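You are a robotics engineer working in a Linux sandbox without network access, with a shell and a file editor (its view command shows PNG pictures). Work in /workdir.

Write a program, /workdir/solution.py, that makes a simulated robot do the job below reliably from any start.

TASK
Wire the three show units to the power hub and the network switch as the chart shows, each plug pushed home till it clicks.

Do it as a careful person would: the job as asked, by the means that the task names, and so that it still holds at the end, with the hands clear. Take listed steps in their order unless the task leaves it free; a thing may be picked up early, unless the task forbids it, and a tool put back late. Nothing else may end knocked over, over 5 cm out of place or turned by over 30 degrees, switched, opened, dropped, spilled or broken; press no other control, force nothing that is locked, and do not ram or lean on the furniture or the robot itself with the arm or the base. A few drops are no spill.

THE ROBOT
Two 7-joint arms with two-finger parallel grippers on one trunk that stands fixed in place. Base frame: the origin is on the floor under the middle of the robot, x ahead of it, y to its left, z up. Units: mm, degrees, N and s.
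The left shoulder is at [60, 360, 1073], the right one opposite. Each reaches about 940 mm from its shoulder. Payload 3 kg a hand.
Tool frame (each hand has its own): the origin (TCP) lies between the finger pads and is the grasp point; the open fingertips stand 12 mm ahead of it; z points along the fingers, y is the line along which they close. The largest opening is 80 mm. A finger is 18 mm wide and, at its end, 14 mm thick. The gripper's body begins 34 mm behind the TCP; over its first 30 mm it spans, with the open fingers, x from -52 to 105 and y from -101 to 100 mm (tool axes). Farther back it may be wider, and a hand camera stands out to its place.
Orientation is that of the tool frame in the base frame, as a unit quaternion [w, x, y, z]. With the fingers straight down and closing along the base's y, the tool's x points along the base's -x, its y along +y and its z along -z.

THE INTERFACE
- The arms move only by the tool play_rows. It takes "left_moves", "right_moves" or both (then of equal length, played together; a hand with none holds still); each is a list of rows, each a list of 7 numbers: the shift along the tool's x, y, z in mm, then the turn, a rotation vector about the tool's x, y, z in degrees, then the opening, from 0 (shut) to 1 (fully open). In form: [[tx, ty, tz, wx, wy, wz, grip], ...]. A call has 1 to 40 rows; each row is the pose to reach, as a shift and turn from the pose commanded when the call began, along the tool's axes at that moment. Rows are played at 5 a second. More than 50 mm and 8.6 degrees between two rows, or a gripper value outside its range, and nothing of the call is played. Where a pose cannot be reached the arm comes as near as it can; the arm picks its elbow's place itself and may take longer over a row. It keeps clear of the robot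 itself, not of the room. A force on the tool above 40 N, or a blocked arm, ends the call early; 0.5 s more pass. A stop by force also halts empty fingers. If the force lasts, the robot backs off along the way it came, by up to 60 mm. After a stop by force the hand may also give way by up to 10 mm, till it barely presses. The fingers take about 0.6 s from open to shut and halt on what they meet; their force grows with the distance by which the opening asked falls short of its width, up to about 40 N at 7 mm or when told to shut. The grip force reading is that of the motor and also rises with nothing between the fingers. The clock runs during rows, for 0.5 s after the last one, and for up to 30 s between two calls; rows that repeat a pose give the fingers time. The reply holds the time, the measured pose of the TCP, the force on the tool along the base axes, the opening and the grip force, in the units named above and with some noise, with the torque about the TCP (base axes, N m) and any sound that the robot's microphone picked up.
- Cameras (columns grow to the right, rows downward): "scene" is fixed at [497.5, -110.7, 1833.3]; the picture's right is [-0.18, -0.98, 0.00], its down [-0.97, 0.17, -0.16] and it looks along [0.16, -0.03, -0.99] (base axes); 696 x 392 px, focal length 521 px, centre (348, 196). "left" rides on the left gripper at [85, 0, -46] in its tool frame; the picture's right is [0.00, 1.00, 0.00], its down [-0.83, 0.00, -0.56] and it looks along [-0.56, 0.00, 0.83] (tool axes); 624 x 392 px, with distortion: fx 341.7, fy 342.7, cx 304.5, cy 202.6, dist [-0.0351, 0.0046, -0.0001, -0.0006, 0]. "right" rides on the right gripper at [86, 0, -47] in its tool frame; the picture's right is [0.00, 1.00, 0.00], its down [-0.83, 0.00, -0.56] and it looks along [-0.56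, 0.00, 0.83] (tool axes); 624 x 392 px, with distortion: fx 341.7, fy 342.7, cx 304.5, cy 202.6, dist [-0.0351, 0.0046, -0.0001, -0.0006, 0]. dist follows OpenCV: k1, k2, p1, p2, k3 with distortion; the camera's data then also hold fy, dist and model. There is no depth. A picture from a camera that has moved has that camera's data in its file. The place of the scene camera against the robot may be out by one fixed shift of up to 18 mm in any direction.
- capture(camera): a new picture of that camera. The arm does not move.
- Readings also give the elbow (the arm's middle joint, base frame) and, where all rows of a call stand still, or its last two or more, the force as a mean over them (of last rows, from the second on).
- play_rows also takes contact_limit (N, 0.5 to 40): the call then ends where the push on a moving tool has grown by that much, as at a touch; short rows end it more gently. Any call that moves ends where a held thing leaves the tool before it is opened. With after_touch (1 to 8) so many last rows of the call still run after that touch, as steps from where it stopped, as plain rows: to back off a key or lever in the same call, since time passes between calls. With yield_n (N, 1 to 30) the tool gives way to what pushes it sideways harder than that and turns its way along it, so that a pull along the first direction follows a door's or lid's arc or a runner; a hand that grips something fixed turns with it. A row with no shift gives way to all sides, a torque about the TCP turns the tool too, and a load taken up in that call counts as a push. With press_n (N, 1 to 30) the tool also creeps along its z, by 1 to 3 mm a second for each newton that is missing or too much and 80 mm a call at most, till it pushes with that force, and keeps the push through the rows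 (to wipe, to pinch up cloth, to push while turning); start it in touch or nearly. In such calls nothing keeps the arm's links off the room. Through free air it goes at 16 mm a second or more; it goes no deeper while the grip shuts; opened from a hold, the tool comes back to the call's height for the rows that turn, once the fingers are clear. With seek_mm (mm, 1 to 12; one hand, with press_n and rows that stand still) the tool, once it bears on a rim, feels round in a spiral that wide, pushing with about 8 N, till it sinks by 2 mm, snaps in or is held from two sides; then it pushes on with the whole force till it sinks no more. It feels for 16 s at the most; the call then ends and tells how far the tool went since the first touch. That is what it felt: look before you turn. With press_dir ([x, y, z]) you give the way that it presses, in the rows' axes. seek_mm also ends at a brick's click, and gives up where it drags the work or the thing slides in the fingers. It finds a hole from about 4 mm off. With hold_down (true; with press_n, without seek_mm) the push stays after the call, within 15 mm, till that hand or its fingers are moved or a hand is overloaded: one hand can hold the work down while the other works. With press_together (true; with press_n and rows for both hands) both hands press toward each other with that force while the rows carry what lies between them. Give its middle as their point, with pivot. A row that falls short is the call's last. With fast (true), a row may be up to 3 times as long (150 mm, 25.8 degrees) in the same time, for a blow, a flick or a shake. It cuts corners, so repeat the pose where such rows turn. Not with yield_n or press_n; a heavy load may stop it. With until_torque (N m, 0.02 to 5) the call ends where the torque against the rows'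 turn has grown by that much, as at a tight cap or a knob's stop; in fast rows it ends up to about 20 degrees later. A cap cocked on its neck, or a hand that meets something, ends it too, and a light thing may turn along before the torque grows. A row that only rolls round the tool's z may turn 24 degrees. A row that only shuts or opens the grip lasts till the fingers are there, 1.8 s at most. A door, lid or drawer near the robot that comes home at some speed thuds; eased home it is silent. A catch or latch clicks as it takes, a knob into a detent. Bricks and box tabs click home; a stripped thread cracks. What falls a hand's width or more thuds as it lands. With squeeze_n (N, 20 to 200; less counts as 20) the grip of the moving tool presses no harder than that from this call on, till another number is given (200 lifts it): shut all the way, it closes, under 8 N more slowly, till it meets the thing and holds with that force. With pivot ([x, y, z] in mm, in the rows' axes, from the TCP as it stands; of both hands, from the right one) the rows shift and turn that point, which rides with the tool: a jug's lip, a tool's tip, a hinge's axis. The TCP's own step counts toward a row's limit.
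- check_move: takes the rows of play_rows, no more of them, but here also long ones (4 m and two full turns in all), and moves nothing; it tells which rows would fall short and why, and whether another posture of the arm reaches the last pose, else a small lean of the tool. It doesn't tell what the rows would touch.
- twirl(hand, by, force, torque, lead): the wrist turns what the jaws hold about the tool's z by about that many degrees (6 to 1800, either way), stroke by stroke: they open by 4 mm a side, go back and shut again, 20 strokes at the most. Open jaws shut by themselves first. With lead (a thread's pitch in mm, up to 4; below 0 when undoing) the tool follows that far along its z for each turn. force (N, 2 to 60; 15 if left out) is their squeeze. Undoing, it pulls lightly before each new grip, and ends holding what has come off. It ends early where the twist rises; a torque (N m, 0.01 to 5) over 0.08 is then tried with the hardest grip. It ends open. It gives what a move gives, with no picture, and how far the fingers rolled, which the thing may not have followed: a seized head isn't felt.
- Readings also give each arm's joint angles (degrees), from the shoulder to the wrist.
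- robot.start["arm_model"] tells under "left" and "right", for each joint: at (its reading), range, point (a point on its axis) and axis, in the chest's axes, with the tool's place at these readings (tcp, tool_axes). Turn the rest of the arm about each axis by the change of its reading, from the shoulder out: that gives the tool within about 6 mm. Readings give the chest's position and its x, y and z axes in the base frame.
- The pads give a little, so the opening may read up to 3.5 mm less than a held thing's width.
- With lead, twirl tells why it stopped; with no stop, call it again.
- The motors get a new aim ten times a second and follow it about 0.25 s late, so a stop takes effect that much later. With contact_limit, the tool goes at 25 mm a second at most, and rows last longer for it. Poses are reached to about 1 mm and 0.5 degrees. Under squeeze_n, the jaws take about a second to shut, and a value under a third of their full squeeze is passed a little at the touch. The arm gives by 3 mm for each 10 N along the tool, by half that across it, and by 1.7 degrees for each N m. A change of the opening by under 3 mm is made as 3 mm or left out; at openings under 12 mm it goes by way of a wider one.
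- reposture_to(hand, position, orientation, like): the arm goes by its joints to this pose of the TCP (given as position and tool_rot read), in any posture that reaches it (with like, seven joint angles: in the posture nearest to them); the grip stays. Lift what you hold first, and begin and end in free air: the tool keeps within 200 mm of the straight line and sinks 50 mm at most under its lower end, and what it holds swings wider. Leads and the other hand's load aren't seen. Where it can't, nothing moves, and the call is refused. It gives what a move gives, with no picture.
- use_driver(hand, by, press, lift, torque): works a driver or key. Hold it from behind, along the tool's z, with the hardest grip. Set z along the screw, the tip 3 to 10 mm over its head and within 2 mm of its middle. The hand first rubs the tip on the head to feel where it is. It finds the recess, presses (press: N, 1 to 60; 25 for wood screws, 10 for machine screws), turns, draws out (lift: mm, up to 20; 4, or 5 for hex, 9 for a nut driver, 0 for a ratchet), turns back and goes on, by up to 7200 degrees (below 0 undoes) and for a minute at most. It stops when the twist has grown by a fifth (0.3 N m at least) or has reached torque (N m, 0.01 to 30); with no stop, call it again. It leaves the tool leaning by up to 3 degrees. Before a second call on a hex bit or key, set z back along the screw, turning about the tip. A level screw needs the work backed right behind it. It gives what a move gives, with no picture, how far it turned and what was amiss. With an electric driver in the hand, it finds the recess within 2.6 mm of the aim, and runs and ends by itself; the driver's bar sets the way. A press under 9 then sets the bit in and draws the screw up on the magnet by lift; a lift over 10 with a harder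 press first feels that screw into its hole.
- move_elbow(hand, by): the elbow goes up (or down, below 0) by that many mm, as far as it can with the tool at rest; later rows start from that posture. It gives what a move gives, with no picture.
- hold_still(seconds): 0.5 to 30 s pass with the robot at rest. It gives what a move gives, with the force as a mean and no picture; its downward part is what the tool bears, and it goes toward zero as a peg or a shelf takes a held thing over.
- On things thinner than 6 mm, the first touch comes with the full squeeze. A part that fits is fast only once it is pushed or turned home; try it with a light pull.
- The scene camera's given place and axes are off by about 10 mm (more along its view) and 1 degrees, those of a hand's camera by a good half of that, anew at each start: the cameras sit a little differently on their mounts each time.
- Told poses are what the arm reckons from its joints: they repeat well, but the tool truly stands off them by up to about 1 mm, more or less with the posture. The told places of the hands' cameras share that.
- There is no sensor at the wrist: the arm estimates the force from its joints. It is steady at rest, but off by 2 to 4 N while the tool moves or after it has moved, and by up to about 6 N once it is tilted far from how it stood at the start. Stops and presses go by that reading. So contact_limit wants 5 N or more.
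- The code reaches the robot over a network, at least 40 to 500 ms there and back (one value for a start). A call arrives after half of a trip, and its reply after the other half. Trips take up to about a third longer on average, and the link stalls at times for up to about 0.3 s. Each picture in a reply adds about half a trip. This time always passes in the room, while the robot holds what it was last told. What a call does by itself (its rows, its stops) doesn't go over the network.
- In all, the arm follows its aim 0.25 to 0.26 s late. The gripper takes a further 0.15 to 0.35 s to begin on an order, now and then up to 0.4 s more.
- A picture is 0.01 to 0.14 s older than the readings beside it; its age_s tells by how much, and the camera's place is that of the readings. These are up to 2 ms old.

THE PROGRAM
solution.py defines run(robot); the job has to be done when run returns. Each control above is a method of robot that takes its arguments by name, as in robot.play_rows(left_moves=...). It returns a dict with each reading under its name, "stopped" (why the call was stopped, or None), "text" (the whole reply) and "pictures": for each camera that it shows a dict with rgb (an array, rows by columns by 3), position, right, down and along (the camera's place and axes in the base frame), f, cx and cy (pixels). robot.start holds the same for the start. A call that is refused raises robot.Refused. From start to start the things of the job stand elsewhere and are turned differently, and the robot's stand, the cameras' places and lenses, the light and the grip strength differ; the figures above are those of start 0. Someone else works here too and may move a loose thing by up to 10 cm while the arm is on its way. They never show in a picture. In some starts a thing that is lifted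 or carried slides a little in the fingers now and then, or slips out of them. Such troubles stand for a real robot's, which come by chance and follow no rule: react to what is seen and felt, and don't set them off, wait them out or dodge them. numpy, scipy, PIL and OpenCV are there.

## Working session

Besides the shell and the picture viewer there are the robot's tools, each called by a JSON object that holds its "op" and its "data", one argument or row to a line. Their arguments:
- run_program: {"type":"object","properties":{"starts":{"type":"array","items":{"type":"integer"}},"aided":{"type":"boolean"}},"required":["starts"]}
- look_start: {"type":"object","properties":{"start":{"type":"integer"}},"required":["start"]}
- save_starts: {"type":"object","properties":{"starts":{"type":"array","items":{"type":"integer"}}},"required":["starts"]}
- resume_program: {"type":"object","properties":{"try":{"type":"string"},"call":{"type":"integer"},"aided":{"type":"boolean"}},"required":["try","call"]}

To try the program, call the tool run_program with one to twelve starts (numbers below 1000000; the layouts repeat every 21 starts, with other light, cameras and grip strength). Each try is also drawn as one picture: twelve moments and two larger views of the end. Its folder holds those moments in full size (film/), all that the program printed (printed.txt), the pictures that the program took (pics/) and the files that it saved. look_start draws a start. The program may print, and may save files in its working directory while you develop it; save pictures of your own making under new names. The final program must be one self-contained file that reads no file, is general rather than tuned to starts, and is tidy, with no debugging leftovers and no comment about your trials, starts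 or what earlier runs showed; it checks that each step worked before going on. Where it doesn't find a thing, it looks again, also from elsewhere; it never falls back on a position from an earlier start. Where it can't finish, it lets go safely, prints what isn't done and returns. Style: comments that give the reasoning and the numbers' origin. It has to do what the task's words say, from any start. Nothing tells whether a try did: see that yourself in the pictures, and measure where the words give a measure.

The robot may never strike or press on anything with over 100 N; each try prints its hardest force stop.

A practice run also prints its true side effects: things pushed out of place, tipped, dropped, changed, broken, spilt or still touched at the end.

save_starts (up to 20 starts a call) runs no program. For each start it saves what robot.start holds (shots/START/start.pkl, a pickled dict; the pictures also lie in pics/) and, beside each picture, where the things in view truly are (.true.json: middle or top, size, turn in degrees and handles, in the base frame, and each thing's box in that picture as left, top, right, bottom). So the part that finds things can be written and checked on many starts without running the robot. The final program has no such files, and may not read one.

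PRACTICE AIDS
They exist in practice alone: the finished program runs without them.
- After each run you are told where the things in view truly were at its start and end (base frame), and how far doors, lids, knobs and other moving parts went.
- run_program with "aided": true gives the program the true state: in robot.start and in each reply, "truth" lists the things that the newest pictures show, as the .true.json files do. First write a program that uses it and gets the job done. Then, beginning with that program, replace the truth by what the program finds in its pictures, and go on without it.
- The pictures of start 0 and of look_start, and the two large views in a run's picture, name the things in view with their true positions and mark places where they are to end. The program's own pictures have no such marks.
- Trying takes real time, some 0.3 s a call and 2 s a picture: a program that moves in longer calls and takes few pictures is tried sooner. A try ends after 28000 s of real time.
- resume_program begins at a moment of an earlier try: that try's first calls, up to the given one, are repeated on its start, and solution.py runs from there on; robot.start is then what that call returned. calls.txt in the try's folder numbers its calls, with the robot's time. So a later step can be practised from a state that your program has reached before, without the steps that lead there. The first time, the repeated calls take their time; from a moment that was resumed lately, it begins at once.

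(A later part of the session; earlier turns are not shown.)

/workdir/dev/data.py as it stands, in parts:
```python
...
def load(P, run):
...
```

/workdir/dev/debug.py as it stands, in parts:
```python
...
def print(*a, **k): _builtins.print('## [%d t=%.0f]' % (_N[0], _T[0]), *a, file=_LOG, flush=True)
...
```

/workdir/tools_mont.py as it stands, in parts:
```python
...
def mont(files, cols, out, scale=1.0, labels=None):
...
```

View /workdir/v/a.png

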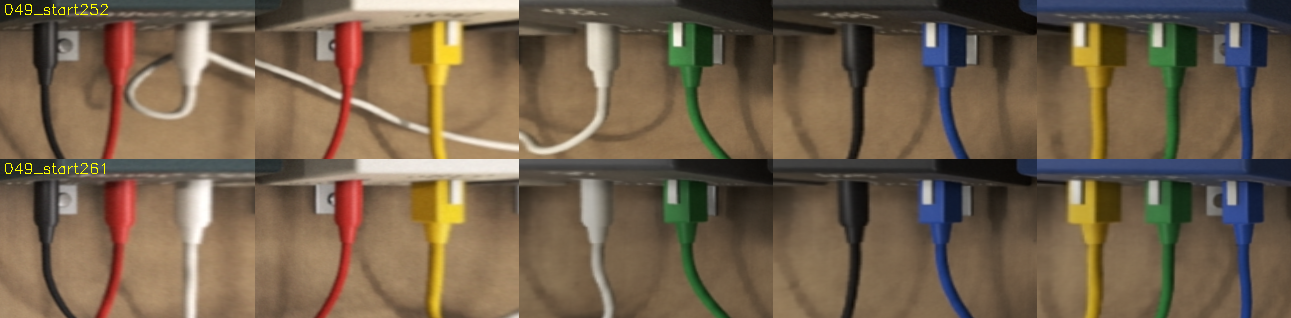

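View /workdir/runs/049_start252/film.png

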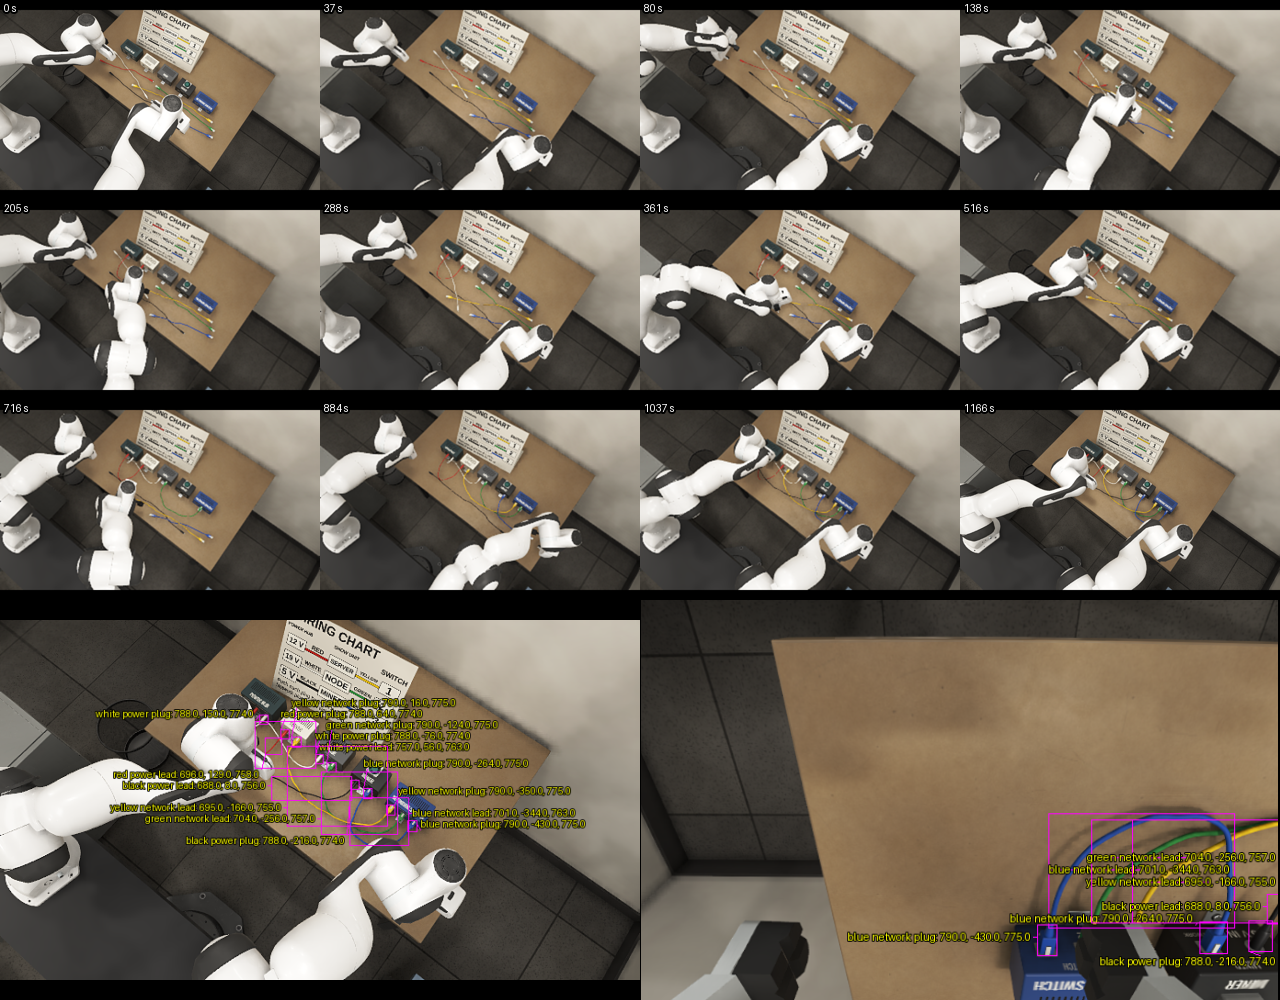

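```bash
cd /workdir && ls shots | head -50 | tr '\n' ' '; ls shots/0 shots/0/pics 2>/dev/null | head; cat tools_mont.py; ls runs | wc -l; ls runs/049_start252 runs/049_start252/film
```

```text
0 1 10 11 12 13 14 15 16 17 18 19 2 20 21 22 23 3 4 42 43 5 6 7 8 9 shots/0:
pics
start.pkl

shots/0/pics:
000_left.json
000_left.png
000_left.true.json
000_right.json
000_right.png
import sys, cv2, numpy as np
def mont(files, cols, out, scale=1.0, labels=None):
    ims=[cv2.imread(f) if isinstance(f,str) else f for f in files]
    if scale!=1: ims=[cv2.resize(i,None,fx=scale,fy=scale,interpolation=cv2.INTER_CUBIC if scale>1 else cv2.INTER_AREA) for i in ims]
    h=max(i.shape[0] for i in ims); w=max(i.shape[1] for i in ims)
    rows=(len(ims)+cols-1)//cols
    M=np.zeros((rows*h,cols*w,3),np.uint8)
    for k,i in enumerate(ims):
        i=i.copy()
        if labels: cv2.putText(i,str(labels[k]),(3,14),0,0.5,(0,255,255),1)
        M[k//cols*h:k//cols*h+i.shape[0],k%cols*w:k%cols*w+i.shape[1]]=i
    cv2.imwrite(out,M)
183
runs/049_start252:
calls.txt
film
film.png
log.pkl
log.txt
pics
printed.txt
solution.py

runs/049_start252/film:
00_0s.png
01_37s.png
02_80s.png
03_138s.png
04_205s.png
05_288s.png
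06_361s.png
07_516s.png
08_716s.png
09_884s.png
10_1037s.png
11_1166s.png
```

```bash
cd /workdir && cat src/p2_row.py; cat src/p3_see.py | head -190
```

```text
# ------------------------------------------------------------- finding the sockets, calibration
class Row:
    """The row of boxes as one arm finds it (the arms' told poses differ by a millimetre or two).
    Its axes: into the sockets, to the left along the row, up. Its origin: on the table, below the
    middle of the line of sockets."""

    def __init__(self, middle, heading=0.0, shifts=None):
        self.heading, self.axes = heading, rot('z', heading)
        self.origin = np.asarray(middle, float) - SOCKET_HEIGHT * UP
        self.table = self.origin[2]
        shifts = np.zeros((len(SOCKETS), 3)) if shifts is None else shifts
        self.sockets = {name: self.world([0, offset, SOCKET_HEIGHT]) + shift
                        for (name, (offset, _)), shift in zip(SOCKETS.items(), shifts)}

    def world(self, local):
        return self.origin + np.asarray(local, float) @ self.axes.T

    def local(self, points):
        return (points - self.origin) @ self.axes


def socket_template(name, pitch):
    """How a socket looks from ahead, at pitch mm a pixel: a dark hole in a grey bezel."""
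    steps = np.arange(-round(11.5 / pitch), round(11.5 / pitch) + 1) * pitch
    y, z = np.meshgrid(steps, -steps)

    def inside(distance):
        return np.clip(0.5 - distance / max(0.8, 2 * pitch), 0, 1)

    if SOCKETS[name][1] in POWER:
        bezel, hole = inside(np.hypot(y, z) - 8.6), inside(np.hypot(y, z) - 3.0)
    else:
        bezel = inside(np.maximum(abs(y) - 10.0, abs(z) - 8.5))
        hole = np.maximum(inside(np.maximum(abs(y) - 6.3, abs(z) - 4.3)),
                          inside(np.maximum(abs(y) - 2.3, abs(z - 6.3) - 0.8)))   # the clip's notch
    face = 1.8 if name.startswith('server') else 0.3           # only the server is lighter than it
    return (face * (1 - bezel) + bezel * (1 - hole) + 0.25 * hole).astype(np.float32)


def front_picture(view, points):
    """Brightness at points. Blue is left out: in it, the switch is as bright as its bezels."""
    return view.sample(view.rgb, points)[..., :2].mean(-1).astype(np.float32)


def find_row(view):
    """Search upright planes ahead of the camera for the pattern of the twelve sockets.
    Returns the sum of their matches and the middle of the pattern."""
    best = (0.0, None)
    for ahead in np.arange(150.0, 480.0, 6.0):
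        ys, zs = np.arange(800.0, -801.0, -1.0), view.origin[2] - np.arange(120.0, 460.0)
        points = np.stack(np.broadcast_arrays(view.origin[0] + ahead, ys[None], zs[:, None]), -1)
        picture = front_picture(view, points)
        picture[::2, ::2] += 6                                  # keeps blank areas from matching
        matches, total = {}, 0.0
        for name, (offset, lead) in SOCKETS.items():
            kind = (lead in POWER, name.startswith('server'))
            if kind not in matches:
                match = cv2.matchTemplate(picture, socket_template(name, 1.0), cv2.TM_CCOEFF_NORMED)
                matches[kind] = cv2.dilate(np.maximum(match - 0.4, 0) / 0.6, np.ones((3, 5)))
            total = total + matches[kind][:, 330 - offset:matches[kind].shape[1] - 330 - offset]
        _, score, _, (column, row) = cv2.minMaxLoc(total)
        if score > best[0]:
            best = (score, points[row + 12, column + 342])       # + half a template, + half the row
    return best


def find_socket(view, row, name, radius):
    """The pixel of a socket that lies within radius of where it is expected, or None."""
    pitch, centre = 0.25, row.sockets[name]
    sight = centre - view.origin
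    steps = np.arange(-round((11.5 + radius) / pitch), round((11.5 + radius) / pitch) + 1) * pitch
    corners = centre + grid([0], [-12, 12], [-12, 12]) @ row.axes.T
    if sight @ row.axes[:, 0] < 0.5 * np.linalg.norm(sight) or not view.shows(corners).all():
        return None
    picture = front_picture(view, centre - steps[None, :, None] * row.axes[:, 1] - steps[:, None, None] * UP)
    match = cv2.matchTemplate(picture, socket_template(name, pitch), cv2.TM_CCOEFF_NORMED)
    _, score, _, (column, line) = cv2.minMaxLoc(match)
    if score < 0.75 or not (0 < column < len(match) - 1 and 0 < line < len(match) - 1):
        return None
    middle = (len(match) - 1) / 2
    return view.project(centre - (column - middle) * pitch * row.axes[:, 1] - (line - middle) * pitch * UP)


def adjust(views, row, fix, radius):
    """Fit the camera's mount error and the row's pose to the sockets seen in all views.
    Returns the row, the camera's fix and how many sightings agree with them within 0.6 mm."""
    seen = []
    for view in views:
        current = View(view.shot, fix)
        found = {name: find_socket(current, row, name, radius) for name in SOCKETS}
        found = {name: pixel for name, pixel in found.items() if pixel is not None}
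        if found:
            seen.append((view.shot, list(found), np.array(list(found.values()))))

    def unpack(x):
        return Row(x[6:9], x[9], np.repeat(x[10:].reshape(5, 3), [3, 2, 2, 2, 3], axis=0))

    def misses(x):
        trial, result = unpack(x), [np.zeros((0, 2))]
        for shot, names, pixels in seen:
            view, points = View(shot, x[:6]), np.array([trial.sockets[name] for name in names])
            result.append((view.project(points) - pixels) * ((points - view.origin) @ view.axes[:, 2:]) / shot['f'])
        return np.concatenate(result)

    def residuals(x):
        # Sightings are good to about 0.3 mm. The mount is told to about 6 mm and 0.6 degrees,
        # and a single box may stand a little off the row.
        return np.concatenate([misses(x).ravel() / 0.3, x[:3] / 8, x[3:6] / 0.8, (x[6:9] - start[6:9]) / 30,
                               x[9:10] / 5, x[10:] / 0.5])

    start = np.concatenate([fix, row.origin + SOCKET_HEIGHT * UP, [row.heading], np.zeros(15)])
    x = least_squares(residuals, start, loss='soft_l1', x_scale='jac').x
    return unpack(x), x[:6], int(np.sum(np.linalg.norm(misses(x), axis=1) < 0.6))


def locate_row(arms):
    """The middle of the sockets as each hand first sees it, from the start's height. The two
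    findings must agree; if they do not, the hands look again from other places."""
    height = np.mean([arms.pose(hand)[0][2] for hand in HANDS])
    for x, y, drop in ((570, 190, 50), (600, 260, 80), (520, 150, 60), (480, 300, 30)):
        arms.travel({hand: (np.array([x, y * SIDE[hand], max(height - drop, 980.0)]), tool_axes(0, 12))
                     for hand in HANDS})
        found = {hand: find_row(arms.look(hand)) for hand in HANDS}
        scores, middles = zip(*found.values())
        if min(scores) > 2.0 and np.linalg.norm(middles[0] - middles[1]) < 45:
            return dict(zip(HANDS, middles))
    raise GiveUp('the row of boxes was not found')


def calibrate(arms, hand, middle):
    """Look at the sockets with the hand turned about all three axes, which tells the camera's place
    on the hand. Poses: before the faces, outward, above the table; heading, pitch, roll."""
    far = [(140, 230, 170, 0, 15, 0), (120, 300, 140, -30, 15, 0), (120, 150, 140, 35, 10, 0)]
    near = [(70, 120, 105, -15, 20, 0), (85, 150, 105, 0, 22, -20), (85, 230, 105, 0, 22, 20),
            (55, 230, 95, 0, 0, 0), (50, 290, 85, 0, 15, 0)]
    spare = [(100, 200, 120, 20, 15, 10), (100, 260, 120, -20, 5, -10), (60, 170, 90, 0, 15, 0),
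             (130, 100, 130, 0, 20, 0)]
    side, row, views = SIDE[hand], Row(middle), []
    for batch, radii in ((far, (14, 5)), (near, (7, 3)), (spare, (7, 3))):
        for before, outward, above, heading, pitch, roll in batch:
            arms.go(hand, (row.world([-before, side * outward, above]),
                           tool_axes(row.heading + side * heading, pitch, side * roll)))
            views.append(arms.look(hand))
        for radius in radii:
            row, arms.camera_fix[hand], agreeing = adjust(views, row, arms.camera_fix[hand], radius)
        if batch is not far and agreeing >= 24:
            return row
    raise GiveUp(f'the {hand} camera could not be calibrated')


# ------------------------------------------------------------------------------ seeing the leads
# Tints as log(red / green), log(blue / green), less those of the table in the same picture, so
# that a camera's colour cast drops out. White, black and metal share the tint of grey.
TINTS = {'red': (0.96, 0.15), 'yellow': (0.0, -1.15), 'green': (-0.93, -0.35), 'blue': (-0.62, 0.9),
         'grey': (-0.17, 0.23)}
OWN, PALE, METAL = range(3)


def block(xs, half_width, zs):
    return grid(xs, [-half_width, half_width], zs)


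def barrel(xs, radii):
    angles = np.arange(12) * np.pi / 6
    return np.array([[x, r * np.cos(a), r * np.sin(a)] for x, r in zip(xs, radii) for a in angles])


# A plug's convex parts about its middle (x toward the tip, z toward the clip), and their looks.
POWER_PARTS = [(barrel([-22, -12], [2.5, 3.5]), OWN), (barrel([-12, 13], [5.1, 5.1]), OWN),
               (barrel([13, 21.5], [2.75, 2.75]), METAL)]
NETWORK_PARTS = [(barrel([-23.5, -12.5], [3.0, 4.25]), OWN), (block([-12.5, 10.5], 7, [-5.75, 5.75]), OWN),
                 (block([10.5, 23.5], 5.85, [-4, 4]), PALE), (block([-2.5, 10.5], 2.5, [5.75, 7.05]), PALE)]


@dataclass
class Plug:
    lead: str
    centre: np.ndarray
    heading: float
    tilt: float = 0.0
    roll: float = 0.0
    match: float = 0.0

    @property
    def axes(self):
        return attitude(self.heading, self.tilt, self.roll)

    @property
    def quarters(self):
        """Quarter turns about its axis away from clip up."""
        return round(self.roll / 90)

    @property
    def parts(self):
        return POWER_PARTS if self.lead in POWER else NETWORK_PARTS

    @property
    def tip(self):
        return self.parts[2][0][:, 0].max()


def solids(margin=0.0):
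    """Low and high corners of the boxes and their screw tabs, in the row's axes."""
    boxes = [([start, y - half, -50], [end, y + half, top]) for y, half, start, end, top in BOXES]
    tabs = [([-TAB_LENGTH, y - TAB_HALF_WIDTH, -50], [0, y + TAB_HALF_WIDTH, TAB_HEIGHT]) for y, *_ in BOXES[:5]]
    return np.array(boxes + tabs, float) + np.array([-margin, margin])[:, None]


def fill(canvas, pixels, value):
    hull = cv2.convexHull(np.round(pixels * 16).astype(np.int32))
    cv2.fillConvexPoly(canvas, hull, value, cv2.LINE_AA, 4)


def ramp(values, low, high):
    return np.clip((values - low) / (high - low), 0, 1)


class Sight:
    """What each pixel of a view shows: ink[colour] from 0 to 1, cords[colour] (the same, for following
    a cord from afar), bare (the table top), and hidden (boxes, fingers and all beyond the table, where a
    colour proves little)."""

    def __init__(self, view, row, table):
        self.view = view
        self.hidden = self.mask(row, table)
        image = np.log(cv2.GaussianBlur(view.rgb.astype(np.float32), (0, 0), 0.8) + 6)
        tint, light = image[..., ::2] - image[..., 1:2], image.mean(-1)
        tint -= np.median(tint[~self.hidden], axis=0) if not self.hidden.all() else 0
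        # The arm's shadow tints and dims the table unevenly, so it is also levelled locally.
        self.bare = ramp(np.linalg.norm(cv2.GaussianBlur(tint, (0, 0), 1.2), axis=-1), 0.16, 0.08)
        weight = (self.bare * ~self.hidden + 1e-4).astype(np.float32)
        total = cv2.GaussianBlur(weight, (0, 0), 14)
        light -= cv2.GaussianBlur(light * weight, (0, 0), 14) / total
        tint -= cv2.GaussianBlur(tint * (weight[..., None] - 1e-4), (0, 0), 14) / total[..., None]

        def likeness(colour, low, high, tolerance):
            pure = np.array(TINTS[colour], np.float32)
            share = tint @ pure / (pure @ pure)
            off = np.linalg.norm(tint - np.clip(share, 0, 1.4)[..., None] * pure, axis=-1)
            return ramp(share, low, high) * ramp(off, 1.5 * tolerance, tolerance)

        self.ink = {colour: likeness(colour, 0.35, 0.65, 0.3) for colour in TINTS if colour != 'grey'}
        self.ink['blue'] *= ~self.switch
        # From afar the black cord is too thin to keep its tint, but no shadow is as dark a line.
        dark_line = ramp(cv2.morphologyEx(image.max(-1), cv2.MORPH_BLACKHAT, np.ones((11, 11))), 0.45, 0.65)
        dark_line *= ramp(np.max(list(self.ink.values()), axis=0), 0.5, 0.1)
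        # In a blurred edge the lighter side sets the tint, hence the lower bar for black. The
        # blurred edge of a blue lead is grey, too, and is left out.
        plain = (1 - cv2.dilate(self.ink['blue'], np.ones((5, 5)))) * ~self.hidden
        self.ink['white'] = likeness('grey', 0.4, 0.8, 0.13) * ramp(light, -0.2, 0.05) * ~self.hidden
        self.ink['black'] = likeness('grey', 0.15, 0.5, 0.13) * ramp(light, -0.1, -0.35) * plain
        self.metal = likeness('grey', 0.3, 0.7, 0.13) * ~self.hidden
        self.cords = {lead: np.maximum(ink, dark_line * (lead == 'black')) * ~self.hidden for lead, ink in self.ink.items()}

    def evidence(self, lead):
        """Per pixel, from -1 to 1, how well it suits each of a plug's three looks. Another lead
        counts neither way, since it may lie across the plug."""
        own = self.ink[lead]
        pale = np.maximum(self.ink['white'], 0.5 * self.metal)
        other = np.max([ink for colour, ink in self.ink.items() if colour not in (lead, 'white')], axis=0)
        other = np.maximum(other, self.hidden * 0.8) * (1 - own)
        return np.stack([2 * own + np.maximum(other, 0.6 * pale * (1 - own)),
                         2 * pale + other * (1 - pale), 2 * self.metal + other * (1 - self.metal)], -1) - 1

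    def mask(self, row, table):
        view = self.view

        def silhouette(corners, origin, axes):
            points = origin + grid(*np.linspace(*corners, 9).T) @ axes.T
            pixels = view.project(points[(points - view.origin) @ view.axes[:, 2] > 8])
            canvas = np.zeros(view.rgb.shape[:2], np.uint8)
            if len(pixels):
                fill(canvas, pixels, 255)
            return canvas > 127

        boxes = [silhouette(np.maximum(corners, [-99, -999, 0]), row.origin, row.axes) for corners in solids(1.5)]
        fingers = [silhouette([[-12, side * (view.gap / 2 - 2), -35], [12, side * (view.gap / 2 + 24), 14]], *view.tool)
                   for side in (1, -1)]
        self.switch = boxes[4]
        return np.any(boxes + fingers, axis=0) | ~silhouette(table, row.origin, row.axes)


class PlugFit:
    """Compares a drawing of a plug with the sights of one place."""

    def __init__(self, sights, lead, place):
        self.lead, self.sights = lead, [sight for sight in sights if sight.view.shows(place)]
        self.evidence = [sight.evidence(lead).astype(np.float32) for sight in self.sights]
        # Square millimetres per pixel, so that near and far views count alike.
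        self.areas = [((place - s.view.origin) @ s.view.axes[:, 2] / s.view.shot['f']) ** 2 for s in self.sights]

    def score(self, plug, swell=0.0):
        """The evidence within the plug's outline, and the size of that outline. Blur and shade
        make a plug look thicker or thinner; swell (mm) takes that up, or the pose would."""
        axes, parts = plug.axes, plug.parts
        corners = np.concatenate([part for part, _ in parts])
        corners = corners * (1 + swell / np.maximum(np.hypot(corners[:, 1:2], corners[:, 2:]), 2) * [0.15, 1, 1])
        corners = plug.centre + corners @ axes.T
        ends = np.cumsum([0] + [len(part) for part, _ in parts])
        total, size = 0.0, 1e-9
        for sight, evidence, area in zip(self.sights, self.evidence, self.areas):
            pixels = sight.view.project(corners)
            low = np.maximum(pixels.min(0) - 1, 0).astype(int)
            high = np.minimum(pixels.max(0) + 3, evidence.shape[1::-1]).astype(int)
            if np.any(high <= low):
                continue
            eye = (sight.view.origin - plug.centre) @ axes
            order = sorted(range(3), key=lambda i: -abs(parts[i][0][:, 0].mean() - eye[0]))     # far to near
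            if len(parts) > 3:
                order = order + [3] if eye[2] > 5.75 else [3] + order
            canvas = np.zeros((high[1] - low[1], high[0] - low[0], 3), np.uint8)
            for i in order:
                fill(canvas, pixels[ends[i]:ends[i + 1]] - low, [255 * (parts[i][1] == look) for look in range(3)])
            total += area * np.vdot(canvas, evidence[low[1]:high[1], low[0]:high[0]]) / 255
            size += area * sum(cv2.sumElems(canvas)) / 255
        return total, size

    def refine(self, plug, steps, evaluations):
        """Climb from plug; steps are the first trials along x, y, z, heading, tilt, roll (0: fixed)."""
        start, free = np.array([*plug.centre, plug.heading, plug.tilt, plug.roll, -0.4]), np.flatnonzero(steps)

        def pose(x):
            values = start.copy()
            values[free] += x * np.array(steps)[free]
            return Plug(self.lead, values[:3], *values[3:6]), np.clip(values[6], -1.2, 0.6)

        simplex = np.vstack([np.zeros(len(free)), np.eye(len(free))])
        best, swell = pose(minimize(lambda x: -self.score(*pose(x))[0], simplex[0], method='Nelder-Mead',
                                    options=dict(initial_simplex=simplex, maxfev=evaluations, xatol=0.03, fatol=0.3)).x)
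        total, size = self.score(best, swell)
        best.heading, best.roll, best.match = wrap(best.heading), wrap(best.roll), total / size
        return total, best


def measure_plug(sights, guess, row, seated, least_match):
    """The full pose of the loose plug near guess, or None. A plug on top of others stands higher than
    guessed, so the fit also starts from the best point of a coarse search through space."""
    fit = PlugFit(sights, guess.lead, guess.centre)
    if len(fit.sights) < 2:
```

```bash
cd /workdir && python3 - <<'E'
import glob,re,cv2,numpy as np,json,pickle
from tools_mont import mont
ims=[];labs=[]
for L in range(21):
    s=pickle.load(open(f'shots/{L}/start.pkl','rb'))['pictures']['scene']
    t=json.load(open(f'shots/{L}/pics/000_scene.true.json'))
    im=s['rgb'][...,::-1]
    ims.append(np.ascontiguousarray(im)); labs.append(L)
mont(ims[:12],3,'v/a.png',0.75,labs[:12]); mont(ims[12:],3,'v/b.png',0.75,labs[12:])
print(t if len(str(t))<1500 else str(t)[:1500])
E
```

```text
{'time_s': 0.0, 'things': [{'name': 'red power lead', 'centre': [753.0, 133.0, 743.0], 'corners': [[764.0, 291.0, 745.0], [736.0, -24.0, 745.0], [736.0, -24.0, 745.0], [764.0, 291.0, 745.0]], 'top_z': 745.0, 'box': [243, 206, 305, 307]}, {'name': 'red power plug', 'centre': [765.0, 310.0, 745.0], 'size': [10.0, 10.0, 44.0], 'yaw': -1.0, 'tilt': 90, 'foot_top_z': [740.0, 751.0], 'box': [234, 307, 244, 324]}, {'name': 'red power plug', 'centre': [735.0, -44.0, 745.0], 'size': [10.0, 10.0, 44.0], 'yaw': 175.0, 'tilt': 90, 'foot_top_z': [740.0, 751.0], 'box': [304, 194, 313, 207]}, {'name': 'blue network lead', 'centre': [602.0, -211.0, 743.0], 'corners': [[583.0, -54.0, 746.0], [583.0, -54.0, 746.0], [621.0, -368.0, 746.0], [621.0, -368.0, 746.0]], 'top_z': 746.0, 'box':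 [375, 125, 387, 158]}, {'name': 'blue network plug', 'centre': [623.0, -389.0, 746.0], 'size': [14.0, 13.0, 47.0], 'yaw': -173.0, 'tilt': 90, 'foot_top_z': [740.0, 753.0], 'box': [385, 113, 391, 125]}, {'name': 'blue network plug', 'centre': [581.0, -32.0, 746.0], 'size': [14.0, 13.0, 47.0], 'yaw': 7.0, 'tilt': 90, 'foot_top_z': [740.0, 753.0]}, {'name': 'white power lead', 'centre': [724.0, 186.0, 743.0], 'corners': [[746.0, 350.0, 745.0], [694.0, 23.0, 746.0], [694.0, 23.0, 746.0], [746.0, 350.0, 745.0]], 'top_z': 746.0, 'box': [238, 225, 313, 333]}, {'name': 'white power plug', 'centre': [690.0, 3.0, 745.0], 'size': [10.0, 10.0, 44.0], 'yaw': 168.0, 'tilt': 89, 'foot_top_z': [738.0, 753.0], 'box': [312, 213, 
```

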